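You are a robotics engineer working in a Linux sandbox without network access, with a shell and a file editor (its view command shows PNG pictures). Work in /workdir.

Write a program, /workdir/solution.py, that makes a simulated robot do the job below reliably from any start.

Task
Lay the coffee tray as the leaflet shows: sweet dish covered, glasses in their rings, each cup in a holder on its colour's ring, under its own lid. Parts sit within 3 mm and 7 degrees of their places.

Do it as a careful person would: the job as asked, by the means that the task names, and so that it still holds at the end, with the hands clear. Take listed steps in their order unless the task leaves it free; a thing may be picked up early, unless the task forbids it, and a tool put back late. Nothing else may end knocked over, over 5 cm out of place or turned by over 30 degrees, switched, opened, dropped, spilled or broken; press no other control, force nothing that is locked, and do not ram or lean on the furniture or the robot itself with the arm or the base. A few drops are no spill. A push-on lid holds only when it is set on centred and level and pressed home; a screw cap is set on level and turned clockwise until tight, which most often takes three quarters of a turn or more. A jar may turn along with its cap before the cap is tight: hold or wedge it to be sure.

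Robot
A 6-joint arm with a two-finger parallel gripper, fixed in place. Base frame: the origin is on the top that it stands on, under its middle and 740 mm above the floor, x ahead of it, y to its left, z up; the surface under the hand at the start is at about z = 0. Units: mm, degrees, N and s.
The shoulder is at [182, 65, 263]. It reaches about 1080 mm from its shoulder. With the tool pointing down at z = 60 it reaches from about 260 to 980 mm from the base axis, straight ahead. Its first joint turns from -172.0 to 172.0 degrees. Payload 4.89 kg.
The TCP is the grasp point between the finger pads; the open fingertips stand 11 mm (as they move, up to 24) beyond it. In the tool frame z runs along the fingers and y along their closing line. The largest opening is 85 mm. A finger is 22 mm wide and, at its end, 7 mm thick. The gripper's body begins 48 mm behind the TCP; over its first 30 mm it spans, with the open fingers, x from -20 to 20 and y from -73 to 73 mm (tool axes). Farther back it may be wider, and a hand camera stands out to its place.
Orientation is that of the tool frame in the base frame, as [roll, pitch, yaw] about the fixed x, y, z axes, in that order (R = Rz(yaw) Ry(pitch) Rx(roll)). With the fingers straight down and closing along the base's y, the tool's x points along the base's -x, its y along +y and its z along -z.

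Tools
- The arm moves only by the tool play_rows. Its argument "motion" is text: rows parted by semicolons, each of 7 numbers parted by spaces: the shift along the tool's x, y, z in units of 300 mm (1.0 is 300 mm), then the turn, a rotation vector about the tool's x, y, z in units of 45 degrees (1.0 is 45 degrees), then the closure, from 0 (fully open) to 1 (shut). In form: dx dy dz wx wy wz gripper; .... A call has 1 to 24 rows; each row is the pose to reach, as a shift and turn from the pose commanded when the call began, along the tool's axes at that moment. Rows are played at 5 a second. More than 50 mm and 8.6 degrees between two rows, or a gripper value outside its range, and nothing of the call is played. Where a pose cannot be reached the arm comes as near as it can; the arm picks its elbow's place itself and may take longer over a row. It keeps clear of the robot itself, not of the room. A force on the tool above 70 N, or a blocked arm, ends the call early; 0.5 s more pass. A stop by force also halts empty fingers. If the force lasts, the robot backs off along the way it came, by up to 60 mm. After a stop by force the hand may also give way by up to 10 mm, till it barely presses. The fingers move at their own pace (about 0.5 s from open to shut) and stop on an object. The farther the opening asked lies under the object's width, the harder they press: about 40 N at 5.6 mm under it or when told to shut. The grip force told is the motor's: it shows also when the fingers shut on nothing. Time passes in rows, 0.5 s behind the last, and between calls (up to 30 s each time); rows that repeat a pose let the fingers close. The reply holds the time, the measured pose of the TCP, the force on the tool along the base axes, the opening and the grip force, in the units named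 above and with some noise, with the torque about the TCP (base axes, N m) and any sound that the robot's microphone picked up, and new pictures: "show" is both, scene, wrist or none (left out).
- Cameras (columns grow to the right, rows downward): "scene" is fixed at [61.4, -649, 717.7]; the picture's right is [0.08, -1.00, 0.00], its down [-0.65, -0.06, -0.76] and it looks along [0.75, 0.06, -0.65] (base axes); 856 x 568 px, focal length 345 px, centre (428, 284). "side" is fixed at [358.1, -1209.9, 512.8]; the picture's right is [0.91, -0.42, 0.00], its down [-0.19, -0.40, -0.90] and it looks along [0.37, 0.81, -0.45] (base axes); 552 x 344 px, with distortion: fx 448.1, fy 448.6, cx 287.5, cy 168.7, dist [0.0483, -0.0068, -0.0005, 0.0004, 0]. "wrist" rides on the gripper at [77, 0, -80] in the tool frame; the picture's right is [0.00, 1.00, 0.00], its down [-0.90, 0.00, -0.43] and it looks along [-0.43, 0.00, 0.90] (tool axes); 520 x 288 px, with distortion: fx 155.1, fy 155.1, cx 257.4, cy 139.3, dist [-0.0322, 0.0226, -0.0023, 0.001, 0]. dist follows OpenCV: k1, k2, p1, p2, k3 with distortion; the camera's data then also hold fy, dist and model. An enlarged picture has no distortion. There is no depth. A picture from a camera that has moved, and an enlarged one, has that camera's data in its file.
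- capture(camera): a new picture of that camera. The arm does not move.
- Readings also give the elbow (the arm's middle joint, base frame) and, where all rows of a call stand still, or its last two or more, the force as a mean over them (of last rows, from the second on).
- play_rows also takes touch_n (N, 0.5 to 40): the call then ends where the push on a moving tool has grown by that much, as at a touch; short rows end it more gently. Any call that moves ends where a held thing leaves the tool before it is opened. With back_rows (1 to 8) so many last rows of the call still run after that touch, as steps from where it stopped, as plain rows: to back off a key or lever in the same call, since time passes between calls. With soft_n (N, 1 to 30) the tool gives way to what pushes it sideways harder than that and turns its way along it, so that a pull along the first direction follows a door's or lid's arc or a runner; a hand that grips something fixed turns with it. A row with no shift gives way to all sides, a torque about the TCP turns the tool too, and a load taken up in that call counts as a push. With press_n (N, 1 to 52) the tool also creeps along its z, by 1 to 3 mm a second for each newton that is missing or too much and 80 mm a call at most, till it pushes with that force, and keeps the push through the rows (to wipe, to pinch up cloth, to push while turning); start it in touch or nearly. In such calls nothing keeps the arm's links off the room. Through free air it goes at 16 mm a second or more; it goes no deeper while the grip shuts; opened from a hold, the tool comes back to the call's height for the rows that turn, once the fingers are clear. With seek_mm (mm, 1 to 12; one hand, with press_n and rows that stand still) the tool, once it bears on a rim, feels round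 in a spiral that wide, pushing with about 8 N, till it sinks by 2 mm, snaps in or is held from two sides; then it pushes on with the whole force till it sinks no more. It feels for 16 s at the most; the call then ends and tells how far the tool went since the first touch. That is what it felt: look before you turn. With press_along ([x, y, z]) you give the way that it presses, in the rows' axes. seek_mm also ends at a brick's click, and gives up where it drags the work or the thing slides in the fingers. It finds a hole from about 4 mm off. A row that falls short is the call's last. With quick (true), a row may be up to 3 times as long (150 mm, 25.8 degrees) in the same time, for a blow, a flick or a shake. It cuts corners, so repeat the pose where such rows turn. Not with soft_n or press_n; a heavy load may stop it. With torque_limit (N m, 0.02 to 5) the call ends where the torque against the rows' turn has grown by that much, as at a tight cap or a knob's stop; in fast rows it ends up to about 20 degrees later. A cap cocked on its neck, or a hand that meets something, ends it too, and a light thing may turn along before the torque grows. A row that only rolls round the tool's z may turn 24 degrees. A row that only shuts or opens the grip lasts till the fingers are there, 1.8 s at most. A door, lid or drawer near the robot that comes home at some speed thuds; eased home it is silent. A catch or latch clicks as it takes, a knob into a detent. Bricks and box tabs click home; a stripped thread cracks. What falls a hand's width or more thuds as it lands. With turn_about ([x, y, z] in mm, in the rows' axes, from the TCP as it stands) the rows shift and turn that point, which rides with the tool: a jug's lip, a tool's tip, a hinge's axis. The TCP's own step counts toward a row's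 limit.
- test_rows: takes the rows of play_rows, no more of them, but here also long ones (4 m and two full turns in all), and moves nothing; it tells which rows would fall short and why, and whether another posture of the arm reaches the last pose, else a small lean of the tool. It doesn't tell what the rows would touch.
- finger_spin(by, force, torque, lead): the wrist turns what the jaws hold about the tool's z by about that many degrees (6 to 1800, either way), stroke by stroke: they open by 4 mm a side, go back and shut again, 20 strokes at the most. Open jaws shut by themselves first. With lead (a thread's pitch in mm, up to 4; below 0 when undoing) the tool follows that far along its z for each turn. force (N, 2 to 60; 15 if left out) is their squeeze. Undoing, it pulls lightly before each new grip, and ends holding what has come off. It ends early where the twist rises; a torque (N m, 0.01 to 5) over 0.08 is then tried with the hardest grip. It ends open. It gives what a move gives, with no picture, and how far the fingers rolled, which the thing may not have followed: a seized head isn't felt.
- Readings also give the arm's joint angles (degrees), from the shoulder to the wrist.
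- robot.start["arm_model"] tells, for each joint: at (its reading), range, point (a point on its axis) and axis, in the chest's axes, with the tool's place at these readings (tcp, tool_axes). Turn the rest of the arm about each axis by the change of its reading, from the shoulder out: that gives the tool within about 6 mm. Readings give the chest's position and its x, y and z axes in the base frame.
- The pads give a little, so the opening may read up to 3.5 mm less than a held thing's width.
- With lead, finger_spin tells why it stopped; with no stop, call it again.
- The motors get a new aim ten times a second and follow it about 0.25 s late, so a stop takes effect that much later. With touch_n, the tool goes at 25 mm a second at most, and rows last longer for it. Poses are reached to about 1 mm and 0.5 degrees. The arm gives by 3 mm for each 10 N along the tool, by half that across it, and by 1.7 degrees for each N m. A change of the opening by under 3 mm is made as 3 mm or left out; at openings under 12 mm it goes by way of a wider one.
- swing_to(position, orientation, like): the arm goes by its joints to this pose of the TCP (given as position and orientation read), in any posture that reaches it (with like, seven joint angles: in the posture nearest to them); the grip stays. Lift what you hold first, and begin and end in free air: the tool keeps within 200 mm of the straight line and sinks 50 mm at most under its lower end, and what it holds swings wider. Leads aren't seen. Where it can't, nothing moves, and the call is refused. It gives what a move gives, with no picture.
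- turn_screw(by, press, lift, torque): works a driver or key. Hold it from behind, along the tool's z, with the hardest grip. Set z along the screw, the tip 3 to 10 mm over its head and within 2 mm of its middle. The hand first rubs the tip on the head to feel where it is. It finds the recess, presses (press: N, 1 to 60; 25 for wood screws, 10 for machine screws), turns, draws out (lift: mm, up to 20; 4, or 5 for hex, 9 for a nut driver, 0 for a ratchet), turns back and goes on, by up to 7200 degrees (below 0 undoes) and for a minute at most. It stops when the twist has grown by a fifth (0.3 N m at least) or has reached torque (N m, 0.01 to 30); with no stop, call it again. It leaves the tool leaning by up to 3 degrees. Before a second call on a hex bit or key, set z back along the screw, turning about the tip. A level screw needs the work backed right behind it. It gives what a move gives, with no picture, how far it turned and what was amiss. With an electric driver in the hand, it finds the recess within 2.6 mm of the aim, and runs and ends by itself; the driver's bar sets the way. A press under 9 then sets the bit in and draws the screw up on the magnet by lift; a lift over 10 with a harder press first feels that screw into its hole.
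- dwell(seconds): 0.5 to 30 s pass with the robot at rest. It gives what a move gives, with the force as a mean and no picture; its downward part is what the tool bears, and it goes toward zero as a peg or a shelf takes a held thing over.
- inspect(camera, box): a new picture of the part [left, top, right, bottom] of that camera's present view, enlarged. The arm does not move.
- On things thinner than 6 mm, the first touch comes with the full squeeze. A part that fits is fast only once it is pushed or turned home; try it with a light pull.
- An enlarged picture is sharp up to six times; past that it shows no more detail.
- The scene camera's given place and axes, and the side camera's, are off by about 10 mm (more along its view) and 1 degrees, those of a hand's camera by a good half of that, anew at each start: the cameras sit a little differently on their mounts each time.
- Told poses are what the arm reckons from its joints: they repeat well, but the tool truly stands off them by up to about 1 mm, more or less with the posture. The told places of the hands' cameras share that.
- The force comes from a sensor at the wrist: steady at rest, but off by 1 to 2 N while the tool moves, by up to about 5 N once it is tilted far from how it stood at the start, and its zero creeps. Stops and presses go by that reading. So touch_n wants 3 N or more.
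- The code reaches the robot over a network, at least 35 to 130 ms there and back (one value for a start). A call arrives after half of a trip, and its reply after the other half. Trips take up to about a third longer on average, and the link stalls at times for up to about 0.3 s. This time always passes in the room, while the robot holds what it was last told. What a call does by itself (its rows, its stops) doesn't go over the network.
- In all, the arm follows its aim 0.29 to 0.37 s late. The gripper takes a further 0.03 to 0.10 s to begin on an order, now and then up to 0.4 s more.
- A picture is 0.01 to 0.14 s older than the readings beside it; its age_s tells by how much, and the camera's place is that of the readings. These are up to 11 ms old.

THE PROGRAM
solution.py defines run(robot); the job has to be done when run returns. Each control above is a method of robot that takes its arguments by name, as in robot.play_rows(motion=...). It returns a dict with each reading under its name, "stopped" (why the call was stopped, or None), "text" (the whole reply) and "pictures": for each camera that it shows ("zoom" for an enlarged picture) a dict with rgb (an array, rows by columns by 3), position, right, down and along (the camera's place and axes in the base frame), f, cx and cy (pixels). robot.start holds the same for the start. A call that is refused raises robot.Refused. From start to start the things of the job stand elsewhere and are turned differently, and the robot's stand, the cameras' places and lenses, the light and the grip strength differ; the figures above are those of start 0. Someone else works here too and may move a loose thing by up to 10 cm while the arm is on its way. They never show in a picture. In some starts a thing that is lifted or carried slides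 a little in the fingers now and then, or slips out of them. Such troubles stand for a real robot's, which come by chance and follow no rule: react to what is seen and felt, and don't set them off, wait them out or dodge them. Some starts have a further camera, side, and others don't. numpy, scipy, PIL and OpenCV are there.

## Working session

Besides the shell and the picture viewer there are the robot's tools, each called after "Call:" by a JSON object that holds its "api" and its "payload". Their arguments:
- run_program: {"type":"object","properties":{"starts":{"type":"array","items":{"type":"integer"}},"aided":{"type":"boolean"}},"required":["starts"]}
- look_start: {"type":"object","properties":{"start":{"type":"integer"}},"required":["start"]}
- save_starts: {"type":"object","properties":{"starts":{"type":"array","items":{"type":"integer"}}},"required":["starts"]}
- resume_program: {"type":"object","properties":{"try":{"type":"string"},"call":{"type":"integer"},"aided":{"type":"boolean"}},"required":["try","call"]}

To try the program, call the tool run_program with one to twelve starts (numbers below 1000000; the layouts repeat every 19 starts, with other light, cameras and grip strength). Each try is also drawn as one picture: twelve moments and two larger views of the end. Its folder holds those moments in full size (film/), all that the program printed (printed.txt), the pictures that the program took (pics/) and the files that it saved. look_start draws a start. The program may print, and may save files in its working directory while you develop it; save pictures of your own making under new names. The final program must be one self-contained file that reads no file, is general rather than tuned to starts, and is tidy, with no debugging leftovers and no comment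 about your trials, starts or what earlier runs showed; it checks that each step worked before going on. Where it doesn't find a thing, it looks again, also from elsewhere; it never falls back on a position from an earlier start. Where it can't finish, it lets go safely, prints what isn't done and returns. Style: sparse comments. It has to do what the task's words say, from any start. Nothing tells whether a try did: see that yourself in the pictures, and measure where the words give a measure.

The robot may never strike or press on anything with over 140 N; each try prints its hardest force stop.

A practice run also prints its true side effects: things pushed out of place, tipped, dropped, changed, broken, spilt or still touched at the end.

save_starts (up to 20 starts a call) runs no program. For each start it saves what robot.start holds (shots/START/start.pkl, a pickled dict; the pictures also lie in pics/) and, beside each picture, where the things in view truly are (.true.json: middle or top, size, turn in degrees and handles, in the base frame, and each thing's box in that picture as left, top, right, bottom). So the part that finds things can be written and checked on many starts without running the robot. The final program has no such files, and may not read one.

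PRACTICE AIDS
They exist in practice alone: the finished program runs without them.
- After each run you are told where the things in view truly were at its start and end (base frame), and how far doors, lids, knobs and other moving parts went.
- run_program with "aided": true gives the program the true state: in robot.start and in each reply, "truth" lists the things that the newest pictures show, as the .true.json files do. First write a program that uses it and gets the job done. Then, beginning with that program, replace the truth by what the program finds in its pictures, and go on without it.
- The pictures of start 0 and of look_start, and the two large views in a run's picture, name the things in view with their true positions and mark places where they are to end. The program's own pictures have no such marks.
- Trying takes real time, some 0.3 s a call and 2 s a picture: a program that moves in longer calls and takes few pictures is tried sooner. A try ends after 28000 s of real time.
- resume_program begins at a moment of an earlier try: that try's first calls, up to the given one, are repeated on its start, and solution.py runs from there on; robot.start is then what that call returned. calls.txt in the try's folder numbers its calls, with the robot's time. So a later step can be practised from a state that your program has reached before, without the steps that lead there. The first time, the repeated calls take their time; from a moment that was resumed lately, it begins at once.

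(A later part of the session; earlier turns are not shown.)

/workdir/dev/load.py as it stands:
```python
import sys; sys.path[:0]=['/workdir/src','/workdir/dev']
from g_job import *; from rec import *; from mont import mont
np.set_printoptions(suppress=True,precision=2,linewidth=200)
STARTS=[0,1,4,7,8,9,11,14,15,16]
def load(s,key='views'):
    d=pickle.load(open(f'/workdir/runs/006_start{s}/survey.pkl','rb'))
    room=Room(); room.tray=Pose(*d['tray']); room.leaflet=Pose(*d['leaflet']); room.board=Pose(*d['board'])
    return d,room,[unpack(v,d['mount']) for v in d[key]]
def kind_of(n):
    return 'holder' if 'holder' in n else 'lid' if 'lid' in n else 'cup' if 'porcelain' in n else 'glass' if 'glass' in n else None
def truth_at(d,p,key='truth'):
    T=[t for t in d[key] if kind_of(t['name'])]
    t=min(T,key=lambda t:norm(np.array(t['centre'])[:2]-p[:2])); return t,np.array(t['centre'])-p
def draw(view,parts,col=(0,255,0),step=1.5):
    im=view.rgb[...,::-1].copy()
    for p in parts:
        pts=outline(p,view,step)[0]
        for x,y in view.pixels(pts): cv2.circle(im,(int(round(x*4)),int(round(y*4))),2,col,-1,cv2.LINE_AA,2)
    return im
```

```bash
cd /workdir; cat src/g_job.py; cat dev/wrapper.py dev/rec.py
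```

```text
from f_eyes import *  # DEV


# ---------------------------------------------------------------- the job

ON_TOP = {'cover': 29.1, 'cup': 11.3, 'lid': 42.9}
STEEPEST = 30


@dataclass(eq=False)
class Place:
    """Where a part belongs: in a ring, or on the part of the place below."""
    kind: str
    colour: str
    ring: int
    below: 'Place' = None


class Job:
    def __init__(self, robot):
        self.arm, self.room = Arm(robot), Room()
        self.eyes = Eyes(robot, self.arm, self.room)
        self.places, self.rings = [], []
        self.held = None

    def note(self, *words, **data):  # DEV
        pass  # DEV

    def begin(self):
        room = self.room
        views = self.eyes.set_up()
        self.rings = [Part(f'{kind} ring', room.tray.world(centre * [1, 1, 0]), Z)
                      for kind, centre in zip(['holder'] * 4 + ['glass'] * 4 + ['dish'], RINGS)]
        hues = np.array([np.median(np.vstack([v.hues(ring.foot + RING_Z * Z + 21.2 * compass(np.arange(0, 360, 6.)))
                                              for v in views if v.shows(ring.hull).all()]), 0) for ring in self.rings[:4]])
        colours = min(permutations(PAINTS), key=lambda order: norm(hues - [PAINTS[c] for c in order]).sum())
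        dish = Place('dish', '', 8)
        holders = [Place('holder', '', k) for k in range(4)]
        cups = [Place('cup', colour, below.ring, below) for colour, below in zip(colours, holders)]
        self.places = [dish, Place('cover', '', 8, dish)] + [Place('glass', '', k) for k in range(4, 8)] \
            + holders + cups + [Place('lid', below.colour, below.ring, below) for below in cups]
        views = self.eyes.survey()
        room.board = search_board(views, room.tray)
        self.take_stock(views)

    # ------------------------------------------------------------ what is where

    def seat(self, place):
        """What the part of this place rests in; None while that is missing."""
        return self.occupant(place.below) if place.below else self.rings[place.ring]

    def goal(self, place):
        seat = self.seat(place)
        return seat and Part(place.kind, seat.at(ON_TOP.get(place.kind, 0)), seat.axis, place.colour)

    def occupant(self, place):
        goal = self.goal(place)
        return next((p for p in self.room.parts if goal and p.name == goal.name and seated(p, goal)), None)

    def others(self, part):
        return self.room.changed(without=part).parts

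    def replace_part(self, old, new):
        self.room.parts = self.room.changed(old, new).parts
        return new

    def take_stock(self, views, centre=None):
        """Brings the list of parts up to date with these views."""
        room = self.room
        for part in list(room.parts):
            shown = [outline(part, v, 5, self.others(part))[2] for v in showing(views, part.middle, 10)]
            if sum(shown) > .6:
                seen = self.refit(part, views)
                self.replace_part(part, seen if sure(judged(seen, views, self.others(part))) else None)
        for place in self.places:
            goal = self.goal(place)
            if goal and place.below and not self.occupant(place) and lacking(room.parts)[goal.kind, goal.colour]:
                seen = judged(fit(goal, views, (1.5, 1.5, 2, 4, 4, 0), others=room.parts), views, room.parts)
                if sure(seen) and seen.name == goal.name:
                    room.parts.append(seen)
        centre, half = (room.board.world([0, 60, 0]), BOARD_HALF + [100, 90]) if centre is None else (centre, (190, 190))
        room.parts += search_parts(views, room, centre, half, room.parts)
        self.note('stock', len(room.parts), dict(lacking(room.parts)), views=views)  # DEV

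    def refit(self, part, views, reach=2.):
        """The part as these views show it, taken to stand as before if that fits about as well."""
        others = self.others(part)
        if part.tilt < 3:
            level = fit(part, views, (reach, reach, 0, 0, 0, 0), others=others)
            free = fit(level, views, (1, 1, 1.5, 3, 3, 0), others=others)
            return free if free.match > level.match + .04 and not seated(free, level) else level
        return fit(part, views, (reach, reach, 1, 2, 2, 4), others=others)

    def look_at(self, part):
        """The part as a close picture shows it now."""
        view = self.eyes.close_up(part.hull, 9)
        seen = self.refit(part, [view])
        self.note('look', part.name, seen.foot - part.foot, seen.tilt, seen.match, views=[view], parts=[part, seen])  # DEV
        if not sure(judged(seen, [view], self.others(part))):
            self.replace_part(part, None)
            raise Trouble(f'the {part.name} is not where it was', part.middle)
        return self.replace_part(part, seen)

    def look_at_held(self):
        hand, hold = self.arm.pose, self.held
        part = hold.part.placed(hand)
        view = self.eyes.close_up(part.hull, 8)
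        options = dict(axes=hand.R, pivot=hand.world(hold.contact), others=self.room.parts)
        near = fit(part, [view], (1.2, .7, 0, 0, 0, 0), **options)
        free = fit(near, [view], (3, .7, 3, 1.5, 7, 1.5), passes=3, **options)
        seen = free if free.match > near.match + .03 else near
        self.note('held', (near.within(hand).foot - hold.part.foot), near.match, 'free', free.within(hand).foot - hold.part.foot,  # DEV
                  angle(free.axis, part.axis), free.match, views=[view], parts=[part, near, free])  # DEV
        if sure(seen):
            self.held = replace(hold, part=seen.within(hand))
        return self.held.part.placed(hand)

    # ------------------------------------------------------------ taking and setting down

    def go(self, pose):
        if not self.eyes.travel(pose, self.held.part.hull if self.held else None):
            raise Trouble('no clear way')
        self.check_grip()

    def check_grip(self):
        if self.held and self.arm.width < self.arm.opening + 1.5:
            point, name, self.held = self.arm.pose.p, self.held.part.name, None
            raise Trouble(f'the {name} slipped out', point)

    def take(self, part, plan):
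        arm, hold, take = self.arm, plan.hold, plan.take
        arm.opening = hold.opening
        self.go(take.backed(STAND_OFF))
        for back in (25 + max(0, -hold.part.hull[:, 2].min()), 0):
            seen = self.look_at(part)
            if norm(seen.middle - part.middle) > 3.5 or angle(seen.axis, part.axis) > 8:
                raise Trouble(f'the {part.name} has moved')
            part, take = seen, hold.pose_near(seen, take)
            arm.follow([take.backed(arm.aim.local(take.p)[2])])
            stopped = arm.feel([(take.backed(back), 5.)], 6) if not back else arm.follow([take.backed(back)], 30)
            if stopped:
                raise Trouble(f'something is in the way to the {part.name}', part.middle)
        hand = arm.pose
        arm.grip(hold.width - SQUEEZE)
        self.note('grip', hold.width, arm.width, arm.reading['grip_force'], arm.reading['wrist_force'])  # DEV
        if not hold.width - SQUEEZE + 1.5 < arm.width < hold.width + 3:
            raise Trouble(f'the {part.name} is not between the fingers', part.middle)
        held = part.within(hand)
        centred = held.foot - Y * held.at(dot(hold.contact - held.foot, held.axis))[1]
        self.held = replace(hold, part=replace(held, foot=centred))
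        self.replace_part(part, None)
        arm.follow([arm.aim.shifted(20 * Z)], 10)
        self.check_grip()

    def find_seat(self, place):
        seat, held = self.seat(place), self.held.part.placed(self.arm.pose)
        view = self.eyes.close_up(seat.hull, 7)
        others = self.others(seat) + [held]
        seen = fit(seat, [view], (1.2, 1.2, 0, 0, 0, 0), others=others)
        self.note('seat', seat.name, seen.foot - seat.foot, seen.match, views=[view], parts=[seat, seen])  # DEV
        if not place.below: return  # DEV
        if not sure(seen):
            raise Trouble(f'the {seat.name} is not where it was', seat.foot)
        if place.below:
            self.replace_part(seat, seen)
        else:
            self.rings[place.ring] = seen

    def set_down(self, target, put, place=None):
        arm, room = self.arm, self.room
        top = max([target.foot[2] + 5] + [p.hull[:, 2].max() for p in room.parts if p.gap(target.hull).min() < 3])
        clear = top + 8 - target.foot[2]
        aside = -unit(put.R[:, 0] * [1, 1, 0]) * np.clip(24 + 60 * put.R[2, 0], 0, 50) if place else 0
        self.go(put.shifted((clear + 32) * Z + aside))
        for _ in range(3):
            self.look_at_held()
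            if place:
                self.find_seat(place)
                target = self.goal(place)
            put = self.held.pose_near(target, put)
            arm.follow([put.shifted(clear * Z)], 20)
            touched = arm.feel([(put.shifted(5 * Z), 5.), (put.shifted(-5 * Z), 1.)], 4)
            self.check_grip()
            self.note('touch', touched, arm.pose.p - put.p, arm.reading['wrist_force'])  # DEV
            part = self.look_at_held()
            if touched and (seated(part, target) or not place and abs(part.foot[2] - target.foot[2]) < 5):
                return self.release(replace(part, foot=np.r_[part.foot[:2], target.foot[2]], axis=target.axis))
            arm.follow([arm.aim.shifted((clear + 32) * Z), put.shifted((clear + 32) * Z + aside)], 15)
        raise Trouble(f'the {target.name} does not sit', target.foot)

    def release(self, part):
        arm = self.arm
        arm.grip(self.held.opening)
        self.held = None
        self.room.parts.append(part)
        arm.follow([arm.aim.backed(25)], 12)
        arm.follow([arm.aim.backed(45)])
        return self.look_at(part)

    # ------------------------------------------------------------ the order of the work

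    def move(self, parts, place):
        """Brings one of the parts to the place, or else to where it is easier to take."""
        goal = place and self.goal(place)
        for direct, part in product([True, False] if place else [False], parts):
            targets = [(goal, STEEPEST)] if direct else ((spot, 180) for spot in free_spots(self.room, part))
            plan = plan_move(self.room, self.arm.aim, part, targets)
            if plan:
                self.note('\nMOVE', part.name, part.foot, part.tilt, 'lean', plan.hold.lean, 'cost', plan.hold.cost, direct)  # DEV
                self.take(part, plan)
                self.set_down(plan.target, plan.put, place if direct else None)
                return
        raise Trouble(f'no way to take the {parts[0].name}')

    def step(self, place):
        goal = self.goal(place)
        laid = [self.occupant(p) for p in self.places]
        parts = sorted((p for p in self.room.parts if p.name == goal.name and p not in laid),
                       key=lambda p: norm(p.foot - goal.foot) + 20 * p.tilt)
        if not parts:
            raise Trouble(f'no {goal.name} is to be seen')
        self.move(parts, place)

    def recover(self, point):
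        arm = self.arm
        self.check_grip()
        if self.held:
            raise SystemExit
        arm.grip(max(arm.opening, arm.width + 10))
        arm.follow([arm.aim.backed(40)], 15)
        if point is not None:
            self.take_stock(self.eyes.look_round(point), point)
        if lacking(self.room.parts):
            self.take_stock(self.eyes.survey())

    def lay(self):
        self.begin()
        troubles = 0
        while troubles < 12:
            place = next((p for p in self.places if not self.occupant(p)), None)
            if place is None:
                return
            try:
                self.step(place)
            except Trouble as trouble:
                troubles += 1
                print(trouble.args[0])
                self.recover(trouble.args[1] if len(trouble.args) > 1 else None)


def seated(part, goal):
    return norm((part.middle - goal.middle)[:2]) < 2.6 and abs(part.foot[2] - goal.foot[2]) < 2.2 \
        and angle(part.axis, goal.axis) < 5
import sys; sys.path[:0]=['/workdir/src','/workdir/dev']
from g_job import *
from rec import *
def run(robot):
    t=time.time()
    robot=Rec(robot); job=Job(robot); instrument(job,robot)
    try: job.lay()
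    except SystemExit: print('exit')
    print('real',round(time.time()-t))
import pickle,time,numpy as np,cv2
class Rec:
    def __init__(s,robot):
        s.robot=robot; s.start=robot.start; s.Refused=robot.Refused; s.n=0; s.truth=robot.start.get('truth'); s.t=0; s.last=robot.start
    def __getattr__(s,name):
        f=getattr(s.robot,name)
        def call(**k):
            r=f(**k); s.n+=1; s.truth=r.get('truth',s.truth); s.t=r.get('time',s.t)
            if 'position' in r: s.last=r
            if name=='play_rows' and (r.get('stopped') and 'touch' not in r['stopped'] or 'sound' in r['text'] or 'hear' in r['text']): s.log('!!',s.n,r['text'][:600])
            return r
        return call
    def log(s,*a): print(*a,file=open('log.txt','a'))
def pack(v):
    return dict(png=cv2.imencode('.png',v.rgb)[1],position=v.told.p,right=v.told.R[:,0],down=v.told.R[:,1],along=v.told.R[:,2],f=v.f,cx=v.centre[0]+.5,cy=v.centre[1]+.5,hand=(v.hand.p,v.hand.R) if v.hand else None,opening=v.opening)
def unpack(d,mount):
    from d_see import View,Pose
    return View(dict(d,rgb=cv2.imdecode(d['png'],1)),mount,Pose(*d['hand']) if d['hand'] else None,d['opening'])
def fmt(w):
    if isinstance(w,(float,np.floating)): return '%.2f'%w
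    if isinstance(w,(np.ndarray,list)): return '['+' '.join('%.1f'%x for x in np.ravel(w))+']'
    return str(w)
def instrument(job,robot):
    def note(*words,views=(),parts=()):
        robot.log(*[fmt(w) for w in words],f'#{robot.n} t{robot.t:.0f}')
        if views or words[0].endswith('MOVE'):
            with open('notes.pkl','ab') as f:
                pickle.dump(dict(words=words,n=robot.n,views=[pack(v) for v in views],parts=parts,room=job.room,mount=job.eyes.mount,held=job.held,rings=job.rings,truth=robot.truth,places=job.places),f)
    job.note=note
def notes(folder):
    out=[]
    with open(folder+'/notes.pkl','rb') as f:
        while True:
            try: out.append(pickle.load(f))
            except EOFError: return out
def revive(job,n):
    job.room.__dict__.update(n['room'].__dict__); job.eyes.mount=n['mount']; job.held=n['held']; job.rings=n['rings']; job.places=n['places']
def resumed(robot,folder,call):
    from g_job import Job
    robot=Rec(robot)
    robot.start=dict(robot.start,pictures={'wrist':robot.capture(camera='wrist')['pictures']['wrist']}); robot.n=call
    job=Job(robot); instrument(job,robot)
    N=notes('/workdir/runs/'+folder)
    revive(job,min(N,key=lambda n:abs(n['n']-call-.4)))
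    if job.held: job.arm.opening=job.held.width-8
    return robot,job
```

```bash
cd /workdir; cat src/d_see.py src/e_plan.py
```

```text
from c_arm import *  # DEV


# ---------------------------------------------------------------- pictures

def edge_field(log_image, soft=.04):
    """Per pixel a vector at twice the edge's normal angle, of length up to 1 by its contrast."""
    smooth = cv2.GaussianBlur(log_image, (0, 0), .8)
    gx, gy = cv2.Sobel(smooth, cv2.CV_32F, 1, 0) / 8, cv2.Sobel(smooth, cv2.CV_32F, 0, 1) / 8
    doubled = np.dstack([dot(gx, gx) - dot(gy, gy), 2 * dot(gx, gy)])
    strength = np.sqrt(norm(doubled)) + 1e-6
    return doubled / (strength * (strength + soft))[..., None]


def edge_code(tangent):
    x, y = np.moveaxis(unit(tangent), -1, 0)
    return np.stack([y * y - x * x, -2 * x * y], -1)


def sample(image, pixels):
    count = pixels.size // 2
    flat = np.zeros((count // 512 + 1, 512, 2), np.float32)
    flat.reshape(-1, 2)[:count] = pixels.reshape(-1, 2)
    out = cv2.remap(image, flat, None, cv2.INTER_LINEAR).reshape((-1,) + image.shape[2:])
    return out[:count].reshape(pixels.shape[:-1] + image.shape[2:])


class View:
    """A picture without distortion. `mount` corrects its camera's told place: shift and turn in its axes."""

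    def __init__(self, picture, mount=np.zeros(6), hand=None, opening=OPENING):
        self.rgb = picture['rgb']
        self.log = np.log(self.rgb.astype(np.float32) + 20)
        self.told = Pose(np.array(picture['position'], float),
                         np.array([picture['right'], picture['down'], picture['along']], float).T)
        self.f, self.centre = picture['f'], np.array([picture['cx'], picture['cy']]) - .5
        self.hand, self.opening = hand, opening
        self.set_mount(mount)

    def set_mount(self, mount):
        self.camera = Pose(self.told.world(mount[:3]), self.told.R @ turn(mount[3:]))
        self.eye = self.camera.p
        self._free, self._edges = None, {}

    def pixels(self, points):
        d = self.camera.local(points)
        return d[..., :2] / np.maximum(d[..., 2:], 5) * self.f + self.centre

    def scale(self, point):
        return self.f / max(self.camera.local(point)[2], 20)

    @property
    def free(self):
        """1 where the gripper doesn't block the view."""
        if self._free is None:
            self._free = np.ones(self.rgb.shape[:2], np.float32)
            for block in hand_blocks(self.opening) if self.hand else ():
                corners = np.clip(self.pixels(self.hand.world(block)), -3e4, 3e4).astype(np.int32)
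                cv2.fillConvexPoly(self._free, cv2.convexHull(corners), 0)
        return self._free

    def shows(self, points):
        return sample(self.free, self.pixels(points)) > .9

    def hues(self, points):
        return -np.diff(sample(self.log, self.pixels(points)))

    def edges(self, blur=0.):
        level = int(round(2 * np.log2(blur))) if blur > .6 else None
        if level not in self._edges:
            self._edges[level] = edge_field(self.log) * self.free[..., None] if level is None \
                else cv2.GaussianBlur(self.edges(), (0, 0), 2 ** (level / 2))
        return self._edges[level]

    @cached_property
    def soft_hues(self):
        return cv2.GaussianBlur(-np.diff(self.log), (0, 0), self.f / 70)

    def on_plane(self, points):
        """The edge field of the picture as laid onto a level grid of points, and what it shows of them."""
        pixels = self.pixels(points)
        step = norm(points[0, 1] - points[0, 0]) * self.scale(points.mean((0, 1)))
        image = cv2.GaussianBlur(self.log, (0, 0), step / 2.5) if step > 1.5 else self.log
        shown = cv2.erode((sample(self.free, pixels) > .99).astype(np.float32), np.ones((5, 5), np.uint8))
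        return edge_field(sample(image, pixels)) * shown[..., None], shown


def plane(frame, half, step, z):
    u, v = np.meshgrid(span(half[0], step), span(half[1], step))
    points = frame.world(np.dstack([u, v, 0 * u]))
    points[..., 2] = z
    return points


def circle_votes(edges, shown, radius, width):
    """For each pixel how well a circle round it lies on edges, and how much of that circle shows."""
    reach = int(radius + 3 * width)
    x, y = np.meshgrid(span(reach, 1), span(reach, 1))
    band = np.exp(-.5 * ((np.hypot(x, y) - radius) / width) ** 2)
    band = (band / band.sum()).astype(np.float32)
    code = edge_code(np.dstack([-y, x])).astype(np.float32)
    votes = sum(cv2.filter2D(edges[..., k], -1, band * code[..., k], borderType=cv2.BORDER_CONSTANT) for k in (0, 1))
    return votes, cv2.filter2D(shown, -1, band, borderType=cv2.BORDER_CONSTANT)


def climb(score, spread, rounds=9, tries=160):
    """The offsets that score best, by drawing ever closer round the best draws. `score(offsets, closeness)`."""
    rng = np.random.default_rng(1)
    spread = np.array(spread, float)
    mean, sigma = np.zeros(len(spread)), spread.copy()
    for _ in range(rounds):
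        draws = rng.normal(size=(tries // 2, len(spread))) * sigma
        draws = mean + np.vstack([draws, -draws])
        best = draws[np.argsort(-score(draws, sigma))[:tries // 8]]
        mean, sigma = best.mean(0), .35 * sigma + .65 * best.std(0)
    return mean


# ---------------------------------------------------------------- tray, board and leaflet

def search_tray(views, centre, half):
    """The best place for the pattern of rings within `half` of `centre`, and its score."""
    step = 2.
    points = plane(Pose.level(centre, 0), (half, half), step, TRAY_Z + RING_Z)
    votes, seen = np.sum([circle_votes(*view.on_plane(points), 21 / step, 1.) for view in views], 0)
    votes = ndimage.maximum_filter(np.minimum(votes / np.maximum(seen, 1), .6), 3)
    padded = np.pad(votes, 80)
    best = (-1, None)
    for yaw, size in product(range(0, 360, 3), (.96, 1., 1.04)):
        shifts = np.round(RINGS @ turn(yaw * Z).T * size / step).astype(int) + 80
        total = sum(padded[j:j + votes.shape[0], i:i + votes.shape[1]] for i, j, _ in shifts) / len(RINGS)
        if total.max() > best[0]:
            best = (total.max(), Pose.level(points.reshape(-1, 3)[total.argmax()] - RING_Z * Z, yaw))
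    return best


def ring_centre(view, centre, radius, painted):
    """Where the ring that is expected round `centre` lies, by its ridge; None if that isn't clear."""
    spokes, along = compass(np.arange(0, 360, 4.)), np.linspace(-5, 5, 31)
    design = np.c_[spokes[:, :2], np.ones(len(spokes))]
    for _ in range(5):
        pixels = view.pixels(centre + spokes[:, None] * (radius + along)[:, None])
        if sample(view.free, pixels).min() < .9:
            return None
        cuts = sample(view.log, pixels)
        inner, outer = cuts[:, :3].mean(1, keepdims=True), cuts[:, -3:].mean(1, keepdims=True)
        cuts = cuts - inner - (outer - inner) * (.5 + along / 10)[:, None]
        ridge = norm(cuts - .8 * painted * cuts.mean(2, keepdims=True))
        ridge = np.maximum(ridge - .3 * ridge.max(1, keepdims=True), 1e-9)
        offsets, weights = ridge @ along / ridge.sum(1), np.ones(len(spokes))
        for _ in range(4):
            fit = np.linalg.lstsq(design * weights[:, None], offsets * weights, rcond=None)[0]
            misses = offsets - design @ fit
            weights = 1 / np.hypot(1, misses / .4)
        centre = centre + [fit[0], fit[1], 0]
    return centre if np.median(abs(misses)) < .42 and abs(fit[2]) < 1.2 else None


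def align_tray(view, tray, spread):
    """The tray's frame, moved so that its rings lie on edges of this view."""
    spokes = compass(np.arange(0, 360, 15.))
    points = np.vstack([c + r * spokes for c, r in zip(RINGS, RING_RADII)])
    pixels = view.pixels(tray.world(points))
    code = edge_code(view.pixels(tray.world(points + .1 * np.tile(np.cross(Z, spokes), (len(RINGS), 1)))) - pixels)

    def moved(q):
        return Pose(tray.p + q[..., :3], turn(q[..., 3:] * Z) @ tray.R)

    def score(q, sigma):
        edges = view.edges(np.clip(sigma[0] * .5, 1.2, 3) * view.scale(tray.p))
        return dot(sample(edges, view.pixels(moved(q).world(points))), code).sum(1)

    return moved(climb(score, spread, tries=800))


def sight_rings(view, tray, among=range(len(RINGS))):
    """(view, ring number, pixel) for each ring that is clearly seen."""
    found = [(k, ring_centre(view, tray.world(RINGS[k]), RING_RADII[k], k < 4)) for k in among]
    return [(view, k, view.pixels(c)) for k, c in found if c is not None]


def adjust(sightings, tray, mount):
    """The tray's frame and the hand camera's mount that fit the sighted rings, and the typical miss in mm."""
    views = list({id(view): view for view, _, _ in sightings}.values())

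    def misses(q):
        for view in views:
            view.set_mount(q[4:])
        rings = Pose.level(q[:3], q[3]).world(RINGS)
        seen = [(view.pixels(rings[k]) - pixel) / view.scale(rings[k]) * (1 if k < 4 else .6)
                for view, k, pixel in sightings]
        return np.concatenate(seen + [[.4 * (q[2] - TRAY_Z)], .3 * q[4:] / [7, 7, 12, .8, .8, .8]])

    q = least_squares(misses, np.r_[tray.p, heading(tray.R[:, 0]), mount], loss='soft_l1', f_scale=.4).x
    return Pose.level(q[:3], q[3]), q[4:], np.median(abs(misses(q)[:-7]))


def ring_paints(views, tray):
    """For each of the eight outer rings its colour against the tray's floor, as logarithms."""
    spokes = compass(np.arange(0, 360, 6.))
    paints = []
    for centre, radius in zip(RINGS[:8], RING_RADII):
        ring, floor = (tray.world(centre + r * spokes) for r in (radius, radius - 7))
        steps = [(sample(v.log, v.pixels(ring)) - sample(v.log, v.pixels(floor)))[v.shows(ring)] for v in views]
        steps = np.vstack(steps + [np.zeros(3)])
        paints.append(np.median(steps - steps.mean(1, keepdims=True), 0))
    return np.array(paints)


def line_support(views, starts, ends, blur, count=24):
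    """How well sets of straight lines (..., lines, 3) lie on edges, as a mean over the views."""
    along = np.linspace(.02, .98, count)[:, None]
    total = 0
    for view in views:
        points = starts[..., None, :] + (ends - starts)[..., None, :] * along
        pixels = view.pixels(points)
        code = edge_code(view.pixels(points + .001 * (ends - starts)[..., None, :]) - pixels)
        total = total + dot(sample(view.edges(blur), pixels), code).mean((-1, -2))
    return total / len(views)


def search_leaflet(views, tray):
    """The leaflet's frame, from its outline in several views, and its score."""
    def frames(q):
        return Pose(tray.world(q * [1, 1, 0]) * [1, 1, 0], turn(q[:, 2:] * Z) @ tray.R)

    def score(q, blur):
        corners = frames(q).world(LEAFLET)
        return line_support(views, corners, np.roll(corners, 1, 1), blur, 14)

    coarse = grid(span(330, 14), np.arange(120, 420, 10.), span(36, 4))
    rough = np.concatenate([score(q, 3.) for q in np.array_split(coarse, 12)])
    fine = np.array([q + climb(lambda d, sigma: score(q + d, sigma[0] / 4), (9, 7, 2.5))
                     for q in coarse[np.argsort(-rough)[:12]]])
    scores = score(fine, 0)
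    return scores.max(), frames(fine)[scores.argmax()]


def search_board(views, tray):
    """The frame of the board that the tray stands on, from its four edges."""
    def score(q, blur):
        corners = Pose(tray.world(q * [1, 1, 0]) * [1, 1, 0], turn(q[:, 2:] * Z) @ tray.R).world(BOARD)
        return line_support(views, corners, np.roll(corners, 1, 1), blur, 60)

    coarse = grid(span(60, 4), span(52, 4), [0])
    q = coarse[score(coarse, 3.).argmax()]
    q = q + climb(lambda d, sigma: score(q + d, sigma[0]), (3, 3, .5), 5, 64)
    return Pose(tray.world(q * [1, 1, 0]) * [1, 1, 0], turn(q[2] * Z) @ tray.R)
from e_find import *  # DEV


# ---------------------------------------------------------------- planning a move

SQUEEZE, STAND_OFF = 8., 85.


@dataclass
class Hold:
    """A way to hold a part: where it then sits in the tool's frame, and how wide it is there."""
    part: Part
    width: float
    opening: float
    lean: float
    cost: float

    @property
    def contact(self):
        """The point of the part's axis that lies between the pads."""
        return self.part.at(np.clip(dot((fingertip(self.width) - 8) * Z - self.part.foot, self.part.axis),
                                    0, self.part.shape.height))

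    def poses(self, part, yaws):
        """Poses of the hand with which the held part lies as this one does."""
        R = part.frame.R @ turn(np.multiply.outer(yaws, Z)) @ self.part.frame.R.T
        return Pose(part.foot - R @ self.part.foot, R)

    def pose_near(self, part, hand):
        """Of those poses, the one that is turned least from this."""
        axis = hand.R @ self.part.axis
        R = turn(unit(np.cross(axis, part.axis)) * angle(axis, part.axis)) @ hand.R
        return Pose(part.foot - R @ self.part.foot, R)


def holds(part):
    shape = part.shape
    grips = [(shape.grip_z, shape.grip_depth, 0), (shape.grip_z, .6 * shape.grip_depth, 1.5)]
    leans = span(42, 7)
    if part.tilt > 45:
        top = shape.rim[1]
        grips = [(top - 6, 9, 0), (top - 6, 5, 1), (top / 2, 9, 2), (4, 6, 4)] if top > 20 else grips + [(top, 7, 2)]
        leans = span(130, 10)
    heights = np.arange(0, shape.height, .5)
    radii = np.interp(heights, shape.outer[1:, 1], shape.outer[1:, 0])
    found = []
    for (height, depth, cost), lean in product(grips, leans):
        axis = hand_pose(0., lean).T @ Z
        x, _, z = ((heights - height)[:, None] * axis).T
        width = 2 * radii[(abs(x) <= 11) & (z <= depth) & (z > depth - 36)].max()
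        held = replace(part, foot=(fingertip(width) - depth) * Z - height * axis, axis=axis)
        cost += abs(lean) / (7 if part.tilt < 45 else 25) + .5 * (lean < 0)
        found += [Hold(held, width, width + slack, lean, cost + extra) for slack, extra in ((14, 0), (7, 5))]
    return sorted(found, key=lambda hold: hold.cost)


def approaches(room, part, hold, hand):
    """Poses in which the open hand can reach or leave the part, best first, and the gaps that they leave."""
    poses, opening = hold.poses(part, np.arange(0, 360, 10.)), hold.opening
    gaps, bare = np.full(len(poses), 99.), room.changed(without=part)
    stages = [(room, -back, 0) for back in (0, 12, 30, 55, STAND_OFF)] + [(bare, 0, up) for up in (20, 50, 90)]
    for scene, along, up in stages:
        ok = gaps > 1.5
        if ok.any():
            gaps[ok] = np.minimum(gaps[ok], scene.clearance(poses[ok].backed(-along).shifted(up * Z), opening))
    ok = gaps > 1.5
    if not ok.any():
        return []
    poses, gaps = poses[ok], gaps[ok]
    roomy = np.minimum(bare.clearance(poses, opening + 8), 16)
    joints = solve_arm(poses)[0]
    awkward = abs(joints[:, 5] - solve_arm(Pose.join([hand]))[0][0, 5]) / 90 + np.maximum(abs(joints[:, 5]) - 120, 0) / 15
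    merit = 1.5 * np.minimum(gaps, 4) + .4 * roomy - awkward - np.maximum(40 - joints[:, 2], 0) / 10
    return [(merit[k], poses[k]) for k in np.argsort(-merit)]


def free_spots(room, part):
    """Places on the board where the part can be set down for a while: upright, then lying."""
    points = room.board.world(np.c_[grid(span(BOARD_HALF[0] - 32, 12), span(BOARD_HALF[1] - 32, 12))] @ np.eye(2, 3))
    points[:, 2] = BOARD_Z
    space = room.outside(room.tray, TRAY_HALF, points)
    for other in room.parts:
        if other is not part:
            space = np.minimum(space, norm((points - other.middle)[:, :2]) - 32)
    merit = np.minimum(space, 75) - np.maximum(abs(norm(points) - 650) - 150, 0) / 4 - norm(points - part.foot) / 40
    merit[(space < 38) | (norm(points - part.foot) < 40)] = -np.inf
    spots = []
    while len(spots) < 5 and merit.max() > -np.inf:
        spots.append(points[merit.argmax()])
        merit[norm(points - spots[-1]) < 70] = -np.inf
    yield from (replace(part, foot=spot, axis=Z) for spot in spots)
    for spot, yaw in product(spots[:2] if part.tilt > 45 else (), (0, 180, 90, 270)):
        axis = turn(min(part.shape.rests, key=lambda rest: abs(rest - part.tilt)) * compass(heading(room.board.R[:, 0]) + yaw)) @ Z
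        yield resting(replace(part, foot=spot - axis * part.shape.height / 2, axis=axis), room)


@dataclass
class Plan:
    hold: Hold
    take: Pose
    target: Part
    put: Pose


def plan_move(room, hand, part, targets):
    """The best way to bring the part to the first of the targets that it can be brought to."""
    bare = room.changed(without=part)
    options, takes = holds(part), {}
    for target, steepest in targets:
        best = None
        for k, hold in enumerate(options):
            if abs(hold.lean) > steepest or best and best[0] > 22 - hold.cost:
                continue
            if k not in takes:
                takes[k] = approaches(room, part, hold, hand)
            puts = takes[k] and approaches(bare.changed(adding=target), target, hold, takes[k][0][1])
            for (a, take), (b, put) in sorted(product(takes[k][:3], puts[:3]), key=lambda t: -t[0][0] - t[1][0])[:4]:
                if best and a + b - hold.cost <= best[0]:
                    break
                if bare.route(take.shifted(20 * Z), put.shifted(60 * Z), hold.width, hold.part.hull):
                    best = a + b - hold.cost, Plan(hold, take, target, put)
        if best:
            return best[1]
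    return None
```

```bash
cd /workdir; cat src/e_find.py src/f_eyes.py; cat dev/shown.py
```

```text
from d_see import *  # DEV


# ---------------------------------------------------------------- finding the parts

LOG = []  # DEV
def unhidden(points, eye, others):
    """Which of the points no other part hides from the eye."""
    keep = np.ones(len(points), bool)
    for other in others:
        way = eye - points.mean(0)
        along = np.clip(dot(other.middle - points.mean(0), way) / dot(way, way), 0, 1)
        if not other.shape.clear and norm(points.mean(0) + along * way - other.middle) < 80:
            frame = other.frame
            keep &= ~other.shape.hides(frame.local(points), frame.local(eye), last=130)
    return keep


def coded(view, points, tangents, step):
    """Edge codes for contour points, shortened where the points crowd in the picture."""
    pixels = view.pixels(points)
    code = edge_code(view.pixels(points + .1 * tangents) - pixels)
    near = np.exp(-cdist(pixels, pixels, 'sqeuclidean') / (.6 * step * view.scale(points.mean(0))) ** 2)
    return code / (near * np.maximum(code @ code.T, 0)).sum(1, keepdims=True)


def outline(part, view, step, others=()):
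    """The part's contour as far as this view shows it: points, their edge codes, and the share shown."""
    frame = part.frame
    points, tangents = part.shape.contour(frame.local(view.eye), step)
    points, tangents = frame.world(points), tangents @ frame.R.T
    keep = view.shows(points) & unhidden(points, view.eye, others)
    return points[keep], coded(view, points, tangents, step)[keep], keep.mean()


def showing(views, point, margin):
    """The views that show, in some detail, what lies within `margin` of the point."""
    around = point + margin * np.vstack([np.zeros(3), compass(np.arange(0, 360, 45.))])
    return [v for v in views if v.f > .7 * norm(point - v.eye) and v.shows(around).any()]


def fit(part, views, spread, axes=np.eye(3), pivot=None, others=(), passes=2, step=2.5, tries=120):
    """The part, moved onto the edges of the views. `spread`: how far it may shift along and turn about the axes."""
    spread = np.array(spread, float)
    views = showing(views, part.middle, part.shape.radius)
    for _ in range(passes):
        seen = [(v, *outline(part, v, step, others)) for v in views]
        seen = [s[:3] for s in seen if s[3] > .12]
        if not seen:
            return replace(part, match=0.)
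        centre = part.middle if pivot is None else pivot
        count = sum(norm(code).sum() for _, _, code in seen) + 40 / step

        def moved(q):
            return Pose(centre + q[..., :3] @ axes.T, turn(q[..., 3:] @ axes.T))

        def score(q, sigma):
            blur, motion = .45 * max(sigma[:3].max(), sigma[3:].max() * .4), moved(q)
            return sum(dot(sample(v.edges(min(blur, 3.) * v.scale(centre)), v.pixels(motion.world(points - centre))),
                           code).sum(1) for v, points, code in seen) / count

        best = climb(score, spread, 7, tries)
        part = replace(part.carried(Pose(centre, np.eye(3)), moved(best)), match=score(best[None], 0 * spread)[0])
        spread = np.minimum(spread, [1.2] * 3 + [2.5] * 3)
    return part


def resting(part, room):
    """The part, lowered or raised onto the floor under it."""
    if part.tilt < 3:
        return replace(part, foot=part.foot * [1, 1, 0] + room.floor(part.foot) * Z)
    hull = part.hull
    return replace(part, foot=part.foot + (room.floor(hull) - hull[:, 2]).max() * Z)


def peaks(scores, size, least, most):
    """Indices of the highest local peaks."""
    at = np.argwhere((scores == ndimage.maximum_filter(scores, size)) & (scores > least))
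    return [tuple(k) for k in at[np.argsort(-scores[tuple(at.T)])[:most]]]


def upright_guesses(views, room, frame, half, kinds):
    """Places where the rim of an upright part shows."""
    step, guesses = 1.5, []
    for kind, floor in product(kinds, (BOARD_Z + 1, 0)):
        radius, height = SHAPES[kind].rim
        points = plane(frame, half, step, floor + height)
        votes, seen = np.zeros((2,) + points.shape[:2], np.float32)
        for view in views:
            shown = np.argwhere(view.shows(points[::8, ::8]) & (view.f > .7 * norm(points[::8, ::8] - view.eye)))
            if len(shown) > 8:
                (j0, i0), (j1, i1) = np.maximum(8 * shown.min(0) - 24, 0), 8 * shown.max(0) + 24
                v, s = circle_votes(*view.on_plane(points[j0:j1, i0:i1]), radius / step, 1.)
                votes[j0:j1, i0:i1] += v
                seen[j0:j1, i0:i1] += s
        votes = votes / (seen + .4) * (abs(room.floor(points) - floor) < 6)
        guesses += [resting(Part(kind, points[k], Z, match=votes[k]), room) for k in peaks(votes, 13, .2, 30)]
    return guesses


def paint_strength(hues):
    return (hues - WOOD) @ unit(np.array(list(PAINTS.values())) - WOOD).T


def looks_like(hues, stuff, kind):
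    if stuff == 'paint':
        return paint_strength(hues).max(-1) > (.42 if kind == 'lid' else .22)
    return norm(hues - GOLD) < .25 if stuff == 'gold' else norm(hues - GREY) < .3


def standing_out(views, room, points, kind):
    """Which points, in most views that show them, have a hue of this kind of part and not the floor's."""
    shown = np.array([v.shows(points) & (v.f > .7 * norm(points - v.eye)) for v in views])
    hues = np.array([sample(v.soft_hues, v.pixels(points)) for v in views])
    odd = np.any([looks_like(hues, stuff, '') for stuff in SHAPES[kind].stuffs], 0)
    floors = room.floor(points)
    for floor in np.unique(floors[shown.any(0)]):
        here = floors == floor
        odd[:, here] &= norm(hues[:, here] - np.median(hues[shown & here], 0)) > .075
    return (odd & shown).sum(0) > .6 * shown.sum(0)


def lying_guesses(views, room, middles, kind):
    """Toppled parts, with their middles at some of these points, whose contours show best."""
    shape, guesses = SHAPES[kind], []
    squares = np.unique(middles[:, :2] // 70, axis=0, return_inverse=True)[1].ravel()
    for group in (middles[squares == k] for k in np.unique(squares)):
        near, best = showing(views, group.mean(0), 30), []
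        for tilt, yaw in product(shape.rests, range(0, 360, 15)):
            axis = turn(tilt * compass(yaw)) @ Z
            part = Part(kind, group.mean(0) - axis * shape.height / 2, axis)
            frame, hull, shifts = part.frame, part.hull, group - part.middle
            hull = hull[np.argsort(hull[:, 2])[:24]] + shifts[:, None]
            shifts[:, 2] += (room.floor(hull) - hull[..., 2]).max(1)
            total, count = np.zeros(len(group)), 15
            for view in near:
                points, tangents = shape.template(frame.local(view.eye))
                points = frame.world(points)
                code, pixels = coded(view, points, tangents @ frame.R.T, 6), view.pixels(points + shifts[:, None])
                total += np.einsum('pnk,nk->p', sample(view.edges(1.5 * view.scale(part.foot)), pixels), code)
                count = count + sample(view.free, pixels) @ norm(code)
            k = np.argmax(total / count)
            best.append(replace(part, foot=part.foot + shifts[k], match=(total / count)[k]))
        guesses += sorted(best, key=lambda p: -p.match)[:4]
    return sorted(guesses, key=lambda p: -p.match)


def tint(part, views, stuff, others=()):
    """The typical hue of the part's faces of this stuff; None if they don't show."""
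    samples = [np.zeros((0, 2))]
    for view in showing(views, part.middle, part.shape.radius):
        points = part.frame.world(part.shape.surface(part.frame.local(view.eye), stuff))
        if len(points):
            points = points[view.shows(points) & unhidden(points, view.eye, others)]
        if len(points):
            samples.append(view.hues(points))
    samples = np.vstack(samples)
    if stuff == 'paint':  # glaze seen at a slant mirrors the table
        samples = samples[np.argsort(norm(samples - WOOD))[int(.6 * len(samples)):]]
    return np.median(samples, 0) if len(samples) > 5 else None


def judged(part, views, others=()):
    """The part with its colour, and with a lower match where it hasn't the look of its kind."""
    part = replace(part)
    for stuff in part.shape.stuffs:
        hue = tint(part, views, stuff, others)
        if hue is not None:
            part.match *= 1 if looks_like(hue, stuff, part.kind) else .6
            if stuff == 'paint':
                part.colour = list(PAINTS)[paint_strength(hue).argmax()]
    return part


def sure(part):
    return part.match > (.39 if part.shape.clear else .48) * (1 if part.tilt < 8 else .82)


def apart(a, b):
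    return min(a.gap(b.at(np.arange(4, b.shape.height, 4.)[:, None])).min(), b.gap(a.middle)) > 6


def lacking(parts):
    """How many of each sort are not among these parts."""
    return Counter(SET) - Counter((p.kind, p.colour) for p in parts)


def search_parts(views, room, centre, half, known):
    """Parts of the set within `half` of `centre`, besides the known ones."""
    frame, found = Pose(centre, room.tray.R), []

    def admit(candidates):
        for part in sorted(candidates, key=lambda p: -p.match):
            if part.match > .25 and all(apart(part, other) for other in known + found):
                part = judged(part, views, known + found)
                yield part

    def keep(candidates):
        for part in sorted(admit(candidates), key=lambda p: -p.match):
            if sure(part) and lacking(known + found)[part.kind, part.colour] \
                    and all(apart(part, other) for other in known + found):
                found.append(part)

    def kinds():
        return sorted({kind for kind, _ in lacking(known + found)})

    guesses = [g for g in upright_guesses(views, room, frame, half, kinds()) if all(apart(g, k) for k in known)]
    keep([fit(g, views, (2, 2, 0, 0, 0, 0), others=known, passes=1, step=4, tries=48) for g in guesses])
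    middles = plane(frame, half, 4, 0).reshape(-1, 3)
    middles[:, 2] = room.floor(middles) + 22
    for kind in kinds():
        likely = standing_out(views, room, middles, kind) & (room.fixed_gap(middles) > 10)
        for part in known + found:
            likely &= part.gap(middles) > 12
        guesses = lying_guesses(views, room, middles[likely], kind)[:24]
        LOG.append((kind, int(likely.sum()), guesses))  # DEV
        keep([fit(g, views, (3, 3, 1.5, 5, 5, 7), others=known + found, step=4) for g in guesses])
    return found
from e_plan import *  # DEV


# ---------------------------------------------------------------- looking

OVERHEAD = 400.


class Eyes:
    """Takes the hand's camera where it is wanted, and pictures from there."""

    def __init__(self, robot, arm, room):
        self.robot, self.arm, self.room = robot, arm, room
        self.lens = robot.start['pictures']['wrist']
        self.size = np.array(self.lens['rgb'].shape[1::-1])
        told = View(self.lens).told
        self.told = Pose(arm.pose.local(told.p), arm.pose.R.T @ told.R)
        self.mount = np.zeros(6)
        self.log = []  # DEV

    def picture(self, box=None):
        box = [0, 0, *self.size] if box is None else box
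        reply = self.robot.inspect(camera='wrist', box=[int(v) for v in box])
        return View(reply['pictures']['zoom'], self.mount, self.arm.pose, self.arm.width)

    def close_up(self, points, margin):
        """An enlarged picture of these points and `margin` mm round them."""
        camera = Pose(self.told.world(self.mount[:3]), self.told.R @ turn(self.mount[3:]))
        d = camera.local(self.arm.pose.local(np.reshape(points, (-1, 3))))
        depth = np.maximum(d[:, 2:], 40)
        pixels = d[:, :2] / depth * self.lens['f'] + [self.lens['cx'], self.lens['cy']]
        reach = margin * norm(d)[:, None] * self.lens['f'] / depth ** 2
        first, last = (pixels - reach).min(0), (pixels + reach).max(0)
        centre, half = np.clip((first + last) / 2, 25, self.size - 25), np.maximum((last - first) / 2, 24)
        return self.picture([*np.maximum(centre - half, 0), *np.minimum(centre + half, self.size)])

    def tiles(self):
        """The part of the view that the gripper leaves free, in four enlarged pictures."""
        w, h = self.size
        return [self.picture([x * w, y * h, (x + .39) * w, (y + .39) * h]) for x in (.13, .48) for y in (0, .33)]

    def travel(self, goal, load=None):
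        corners = self.room.route(self.arm.aim, goal, self.arm.opening, load)
        if corners:
            self.arm.follow(corners[1:])
        return bool(corners)

    def stand_at(self, eye, yaw, lean):
        """Brings the camera to `eye`, or as near to that as the arm can."""
        options = grid(span(60, 20), span(30, 10), np.arange(0, 241, 30.), [0, 50, 120])
        options = options[np.argsort(abs(options) @ [.5, 1.5, 1, 1], kind='stable')]
        R = hand_pose(yaw + options[:, 0], lean + options[:, 1])
        inward = unit((SHOULDER - eye) * [1, 1, 0])
        poses = Pose(eye + options[:, 2:3] * inward + options[:, 3:] * Z - R @ self.told.p, R)
        clear = np.flatnonzero((self.room.clearance(poses, self.arm.opening) > 15) & (poses.p[:, 2] > 135))
        return any(self.travel(poses[k]) for k in clear[:4])

    def rise(self):
        if self.arm.aim.p[2] < OVERHEAD:
            self.arm.follow([self.arm.aim.shifted((OVERHEAD - self.arm.aim.p[2]) * Z)])

    def tray_guesses(self):
        """Rough places of the tray: by the fixed camera, then by the hand's from all round."""
        def scene():
            return View(self.robot.capture(camera='scene')['pictures']['scene'])

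        yield search_tray([scene()], SHOULDER, 1100)
        for yaw in (-30, 30, -90, 90):
            if self.stand_at(SHOULDER * X + 450 * compass(yaw) + (OVERHEAD + 80) * Z, yaw, 0):
                yield search_tray([self.picture()], self.arm.pose.p, 600)
                yield search_tray([scene()], SHOULDER, 1100)

    def find_tray(self):
        self.rise()
        for score, guess in self.tray_guesses():
            yaw = heading(guess.p)
            if score < .22 or not self.stand_at(guess.p * [1, 1, 0] + (OVERHEAD + 80) * Z, yaw, -10):
                continue
            view = self.close_up(guess.p, 190)
            score, tray = search_tray([view], guess.p, 240)
            if score > .25:
                both = [align_tray(view, Pose(tray.p, turn(flip * Z) @ tray.R), (5, 5, 12, 1.5)) for flip in (0, 180)]
                paints = [norm(ring_paints([view], a)) for a in both]
                return both[np.argmax([p[:4].sum() - p[4:].sum() for p in paints])], view
        raise Trouble('the tray was not found')

    def set_up(self):
        """Finds the tray, the camera's true place on the hand, the leaflet and the board."""
        room = self.room
        tray, view = self.find_tray()
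        sightings = sight_rings(view, tray)
        tray, self.mount, _ = adjust(sightings, tray, self.mount)
        away = heading(-tray.R[:, 1])
        overviews = []
        for u, v, swing in ((-130, 210, -15), (130, 130, 15)):
            if self.stand_at(tray.world([u, v, OVERHEAD + 110]), away + swing, -22):
                overviews.append(self.picture())
        room.leaflet = search_leaflet(overviews, tray)[1]
        room.tray = tray
        for u, height, swing, lean in ((-100, 250, 0, -15), (100, 250, 0, -15), (60, 230, 80, -22),
                                       (-60, 230, -80, -22), (60, 220, -80, 10), (0, 190, 0, 0)):
            back = height * np.tan(np.radians(lean + 14)) * compass(away + swing)
            if self.stand_at(tray.world([u, -30, height]) - back, away + swing, lean):
                view = self.close_up(tray.world([u / 3, 0, 0]), 135)
                sightings += sight_rings(view, align_tray(view, tray, (4, 4, 5, .5)))
                tray, self.mount, miss = adjust(sightings, tray, self.mount)
                self.log.append((len(sightings), *tray.p, heading(tray.R[:, 0]), *self.mount, miss))  # DEV
        for view in overviews:
            view.set_mount(self.mount)
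        score, room.leaflet = search_leaflet(overviews, tray)
        self.leaflet_score = score  # DEV
        room.tray = tray
        return list({id(view): view for view, _, _ in sightings}.values())

    def survey(self):
        """Pictures of the whole board and of the table beside it."""
        tray = self.room.tray
        away = heading(-tray.R[:, 1])
        stations = [(60, 40, 0, -15), (180, -60, 0, 0), (330, -70, 90, -10), (400, 170, 0, -10), (300, 130, 90, -10)]
        views = []
        for side, (u, v, swing, lean) in product((-1, 1), stations):
            if self.stand_at(tray.world([side * u, v, 290]), away + side * swing, lean):
                views += self.tiles()
        return views

    def look_round(self, point):
        """Pictures of what lies round the point, from two sides."""
        views = []
        for swing in (-45, 45):
            yaw = heading(point) + swing
            if self.stand_at(point * [1, 1, 0] - 40 * compass(yaw) + 310 * Z, yaw, -10):
                views += self.tiles()
        return views
import sys; sys.path[:0]=['/workdir/dev']
from load import *
def overlay(n,k=-1,scale=1.):
    v=unpack(n['views'][0],n['mount']); im=cv2.resize(v.rgb[...,::-1],None,fx=scale,fy=scale,interpolation=cv2.INTER_CUBIC)
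    if n['parts'] and k is not None:
        p=n['parts'][k]; others=[o for o in n['room'].parts if norm(o.middle-n['parts'][0].middle)>1]
        for x,y in (v.pixels(outline(p,v,3,others)[0])+.5)*scale-.5: cv2.circle(im,(int(x*8),int(y*8)),6,(255,0,255),-1,cv2.LINE_AA,3)
    cv2.putText(im,f"{n['n']} {n['words'][0]}",(3,14),0,.5,(0,255,0),1); return im
if __name__=='__main__':
    N={n['n']:n for n in notes(sys.argv[1]) if n['views']}
    cv2.imwrite('/tmp/m.png',mont([overlay(N[int(a)],-1,float(sys.argv[3])) for a in sys.argv[4:]],int(sys.argv[2])))
```

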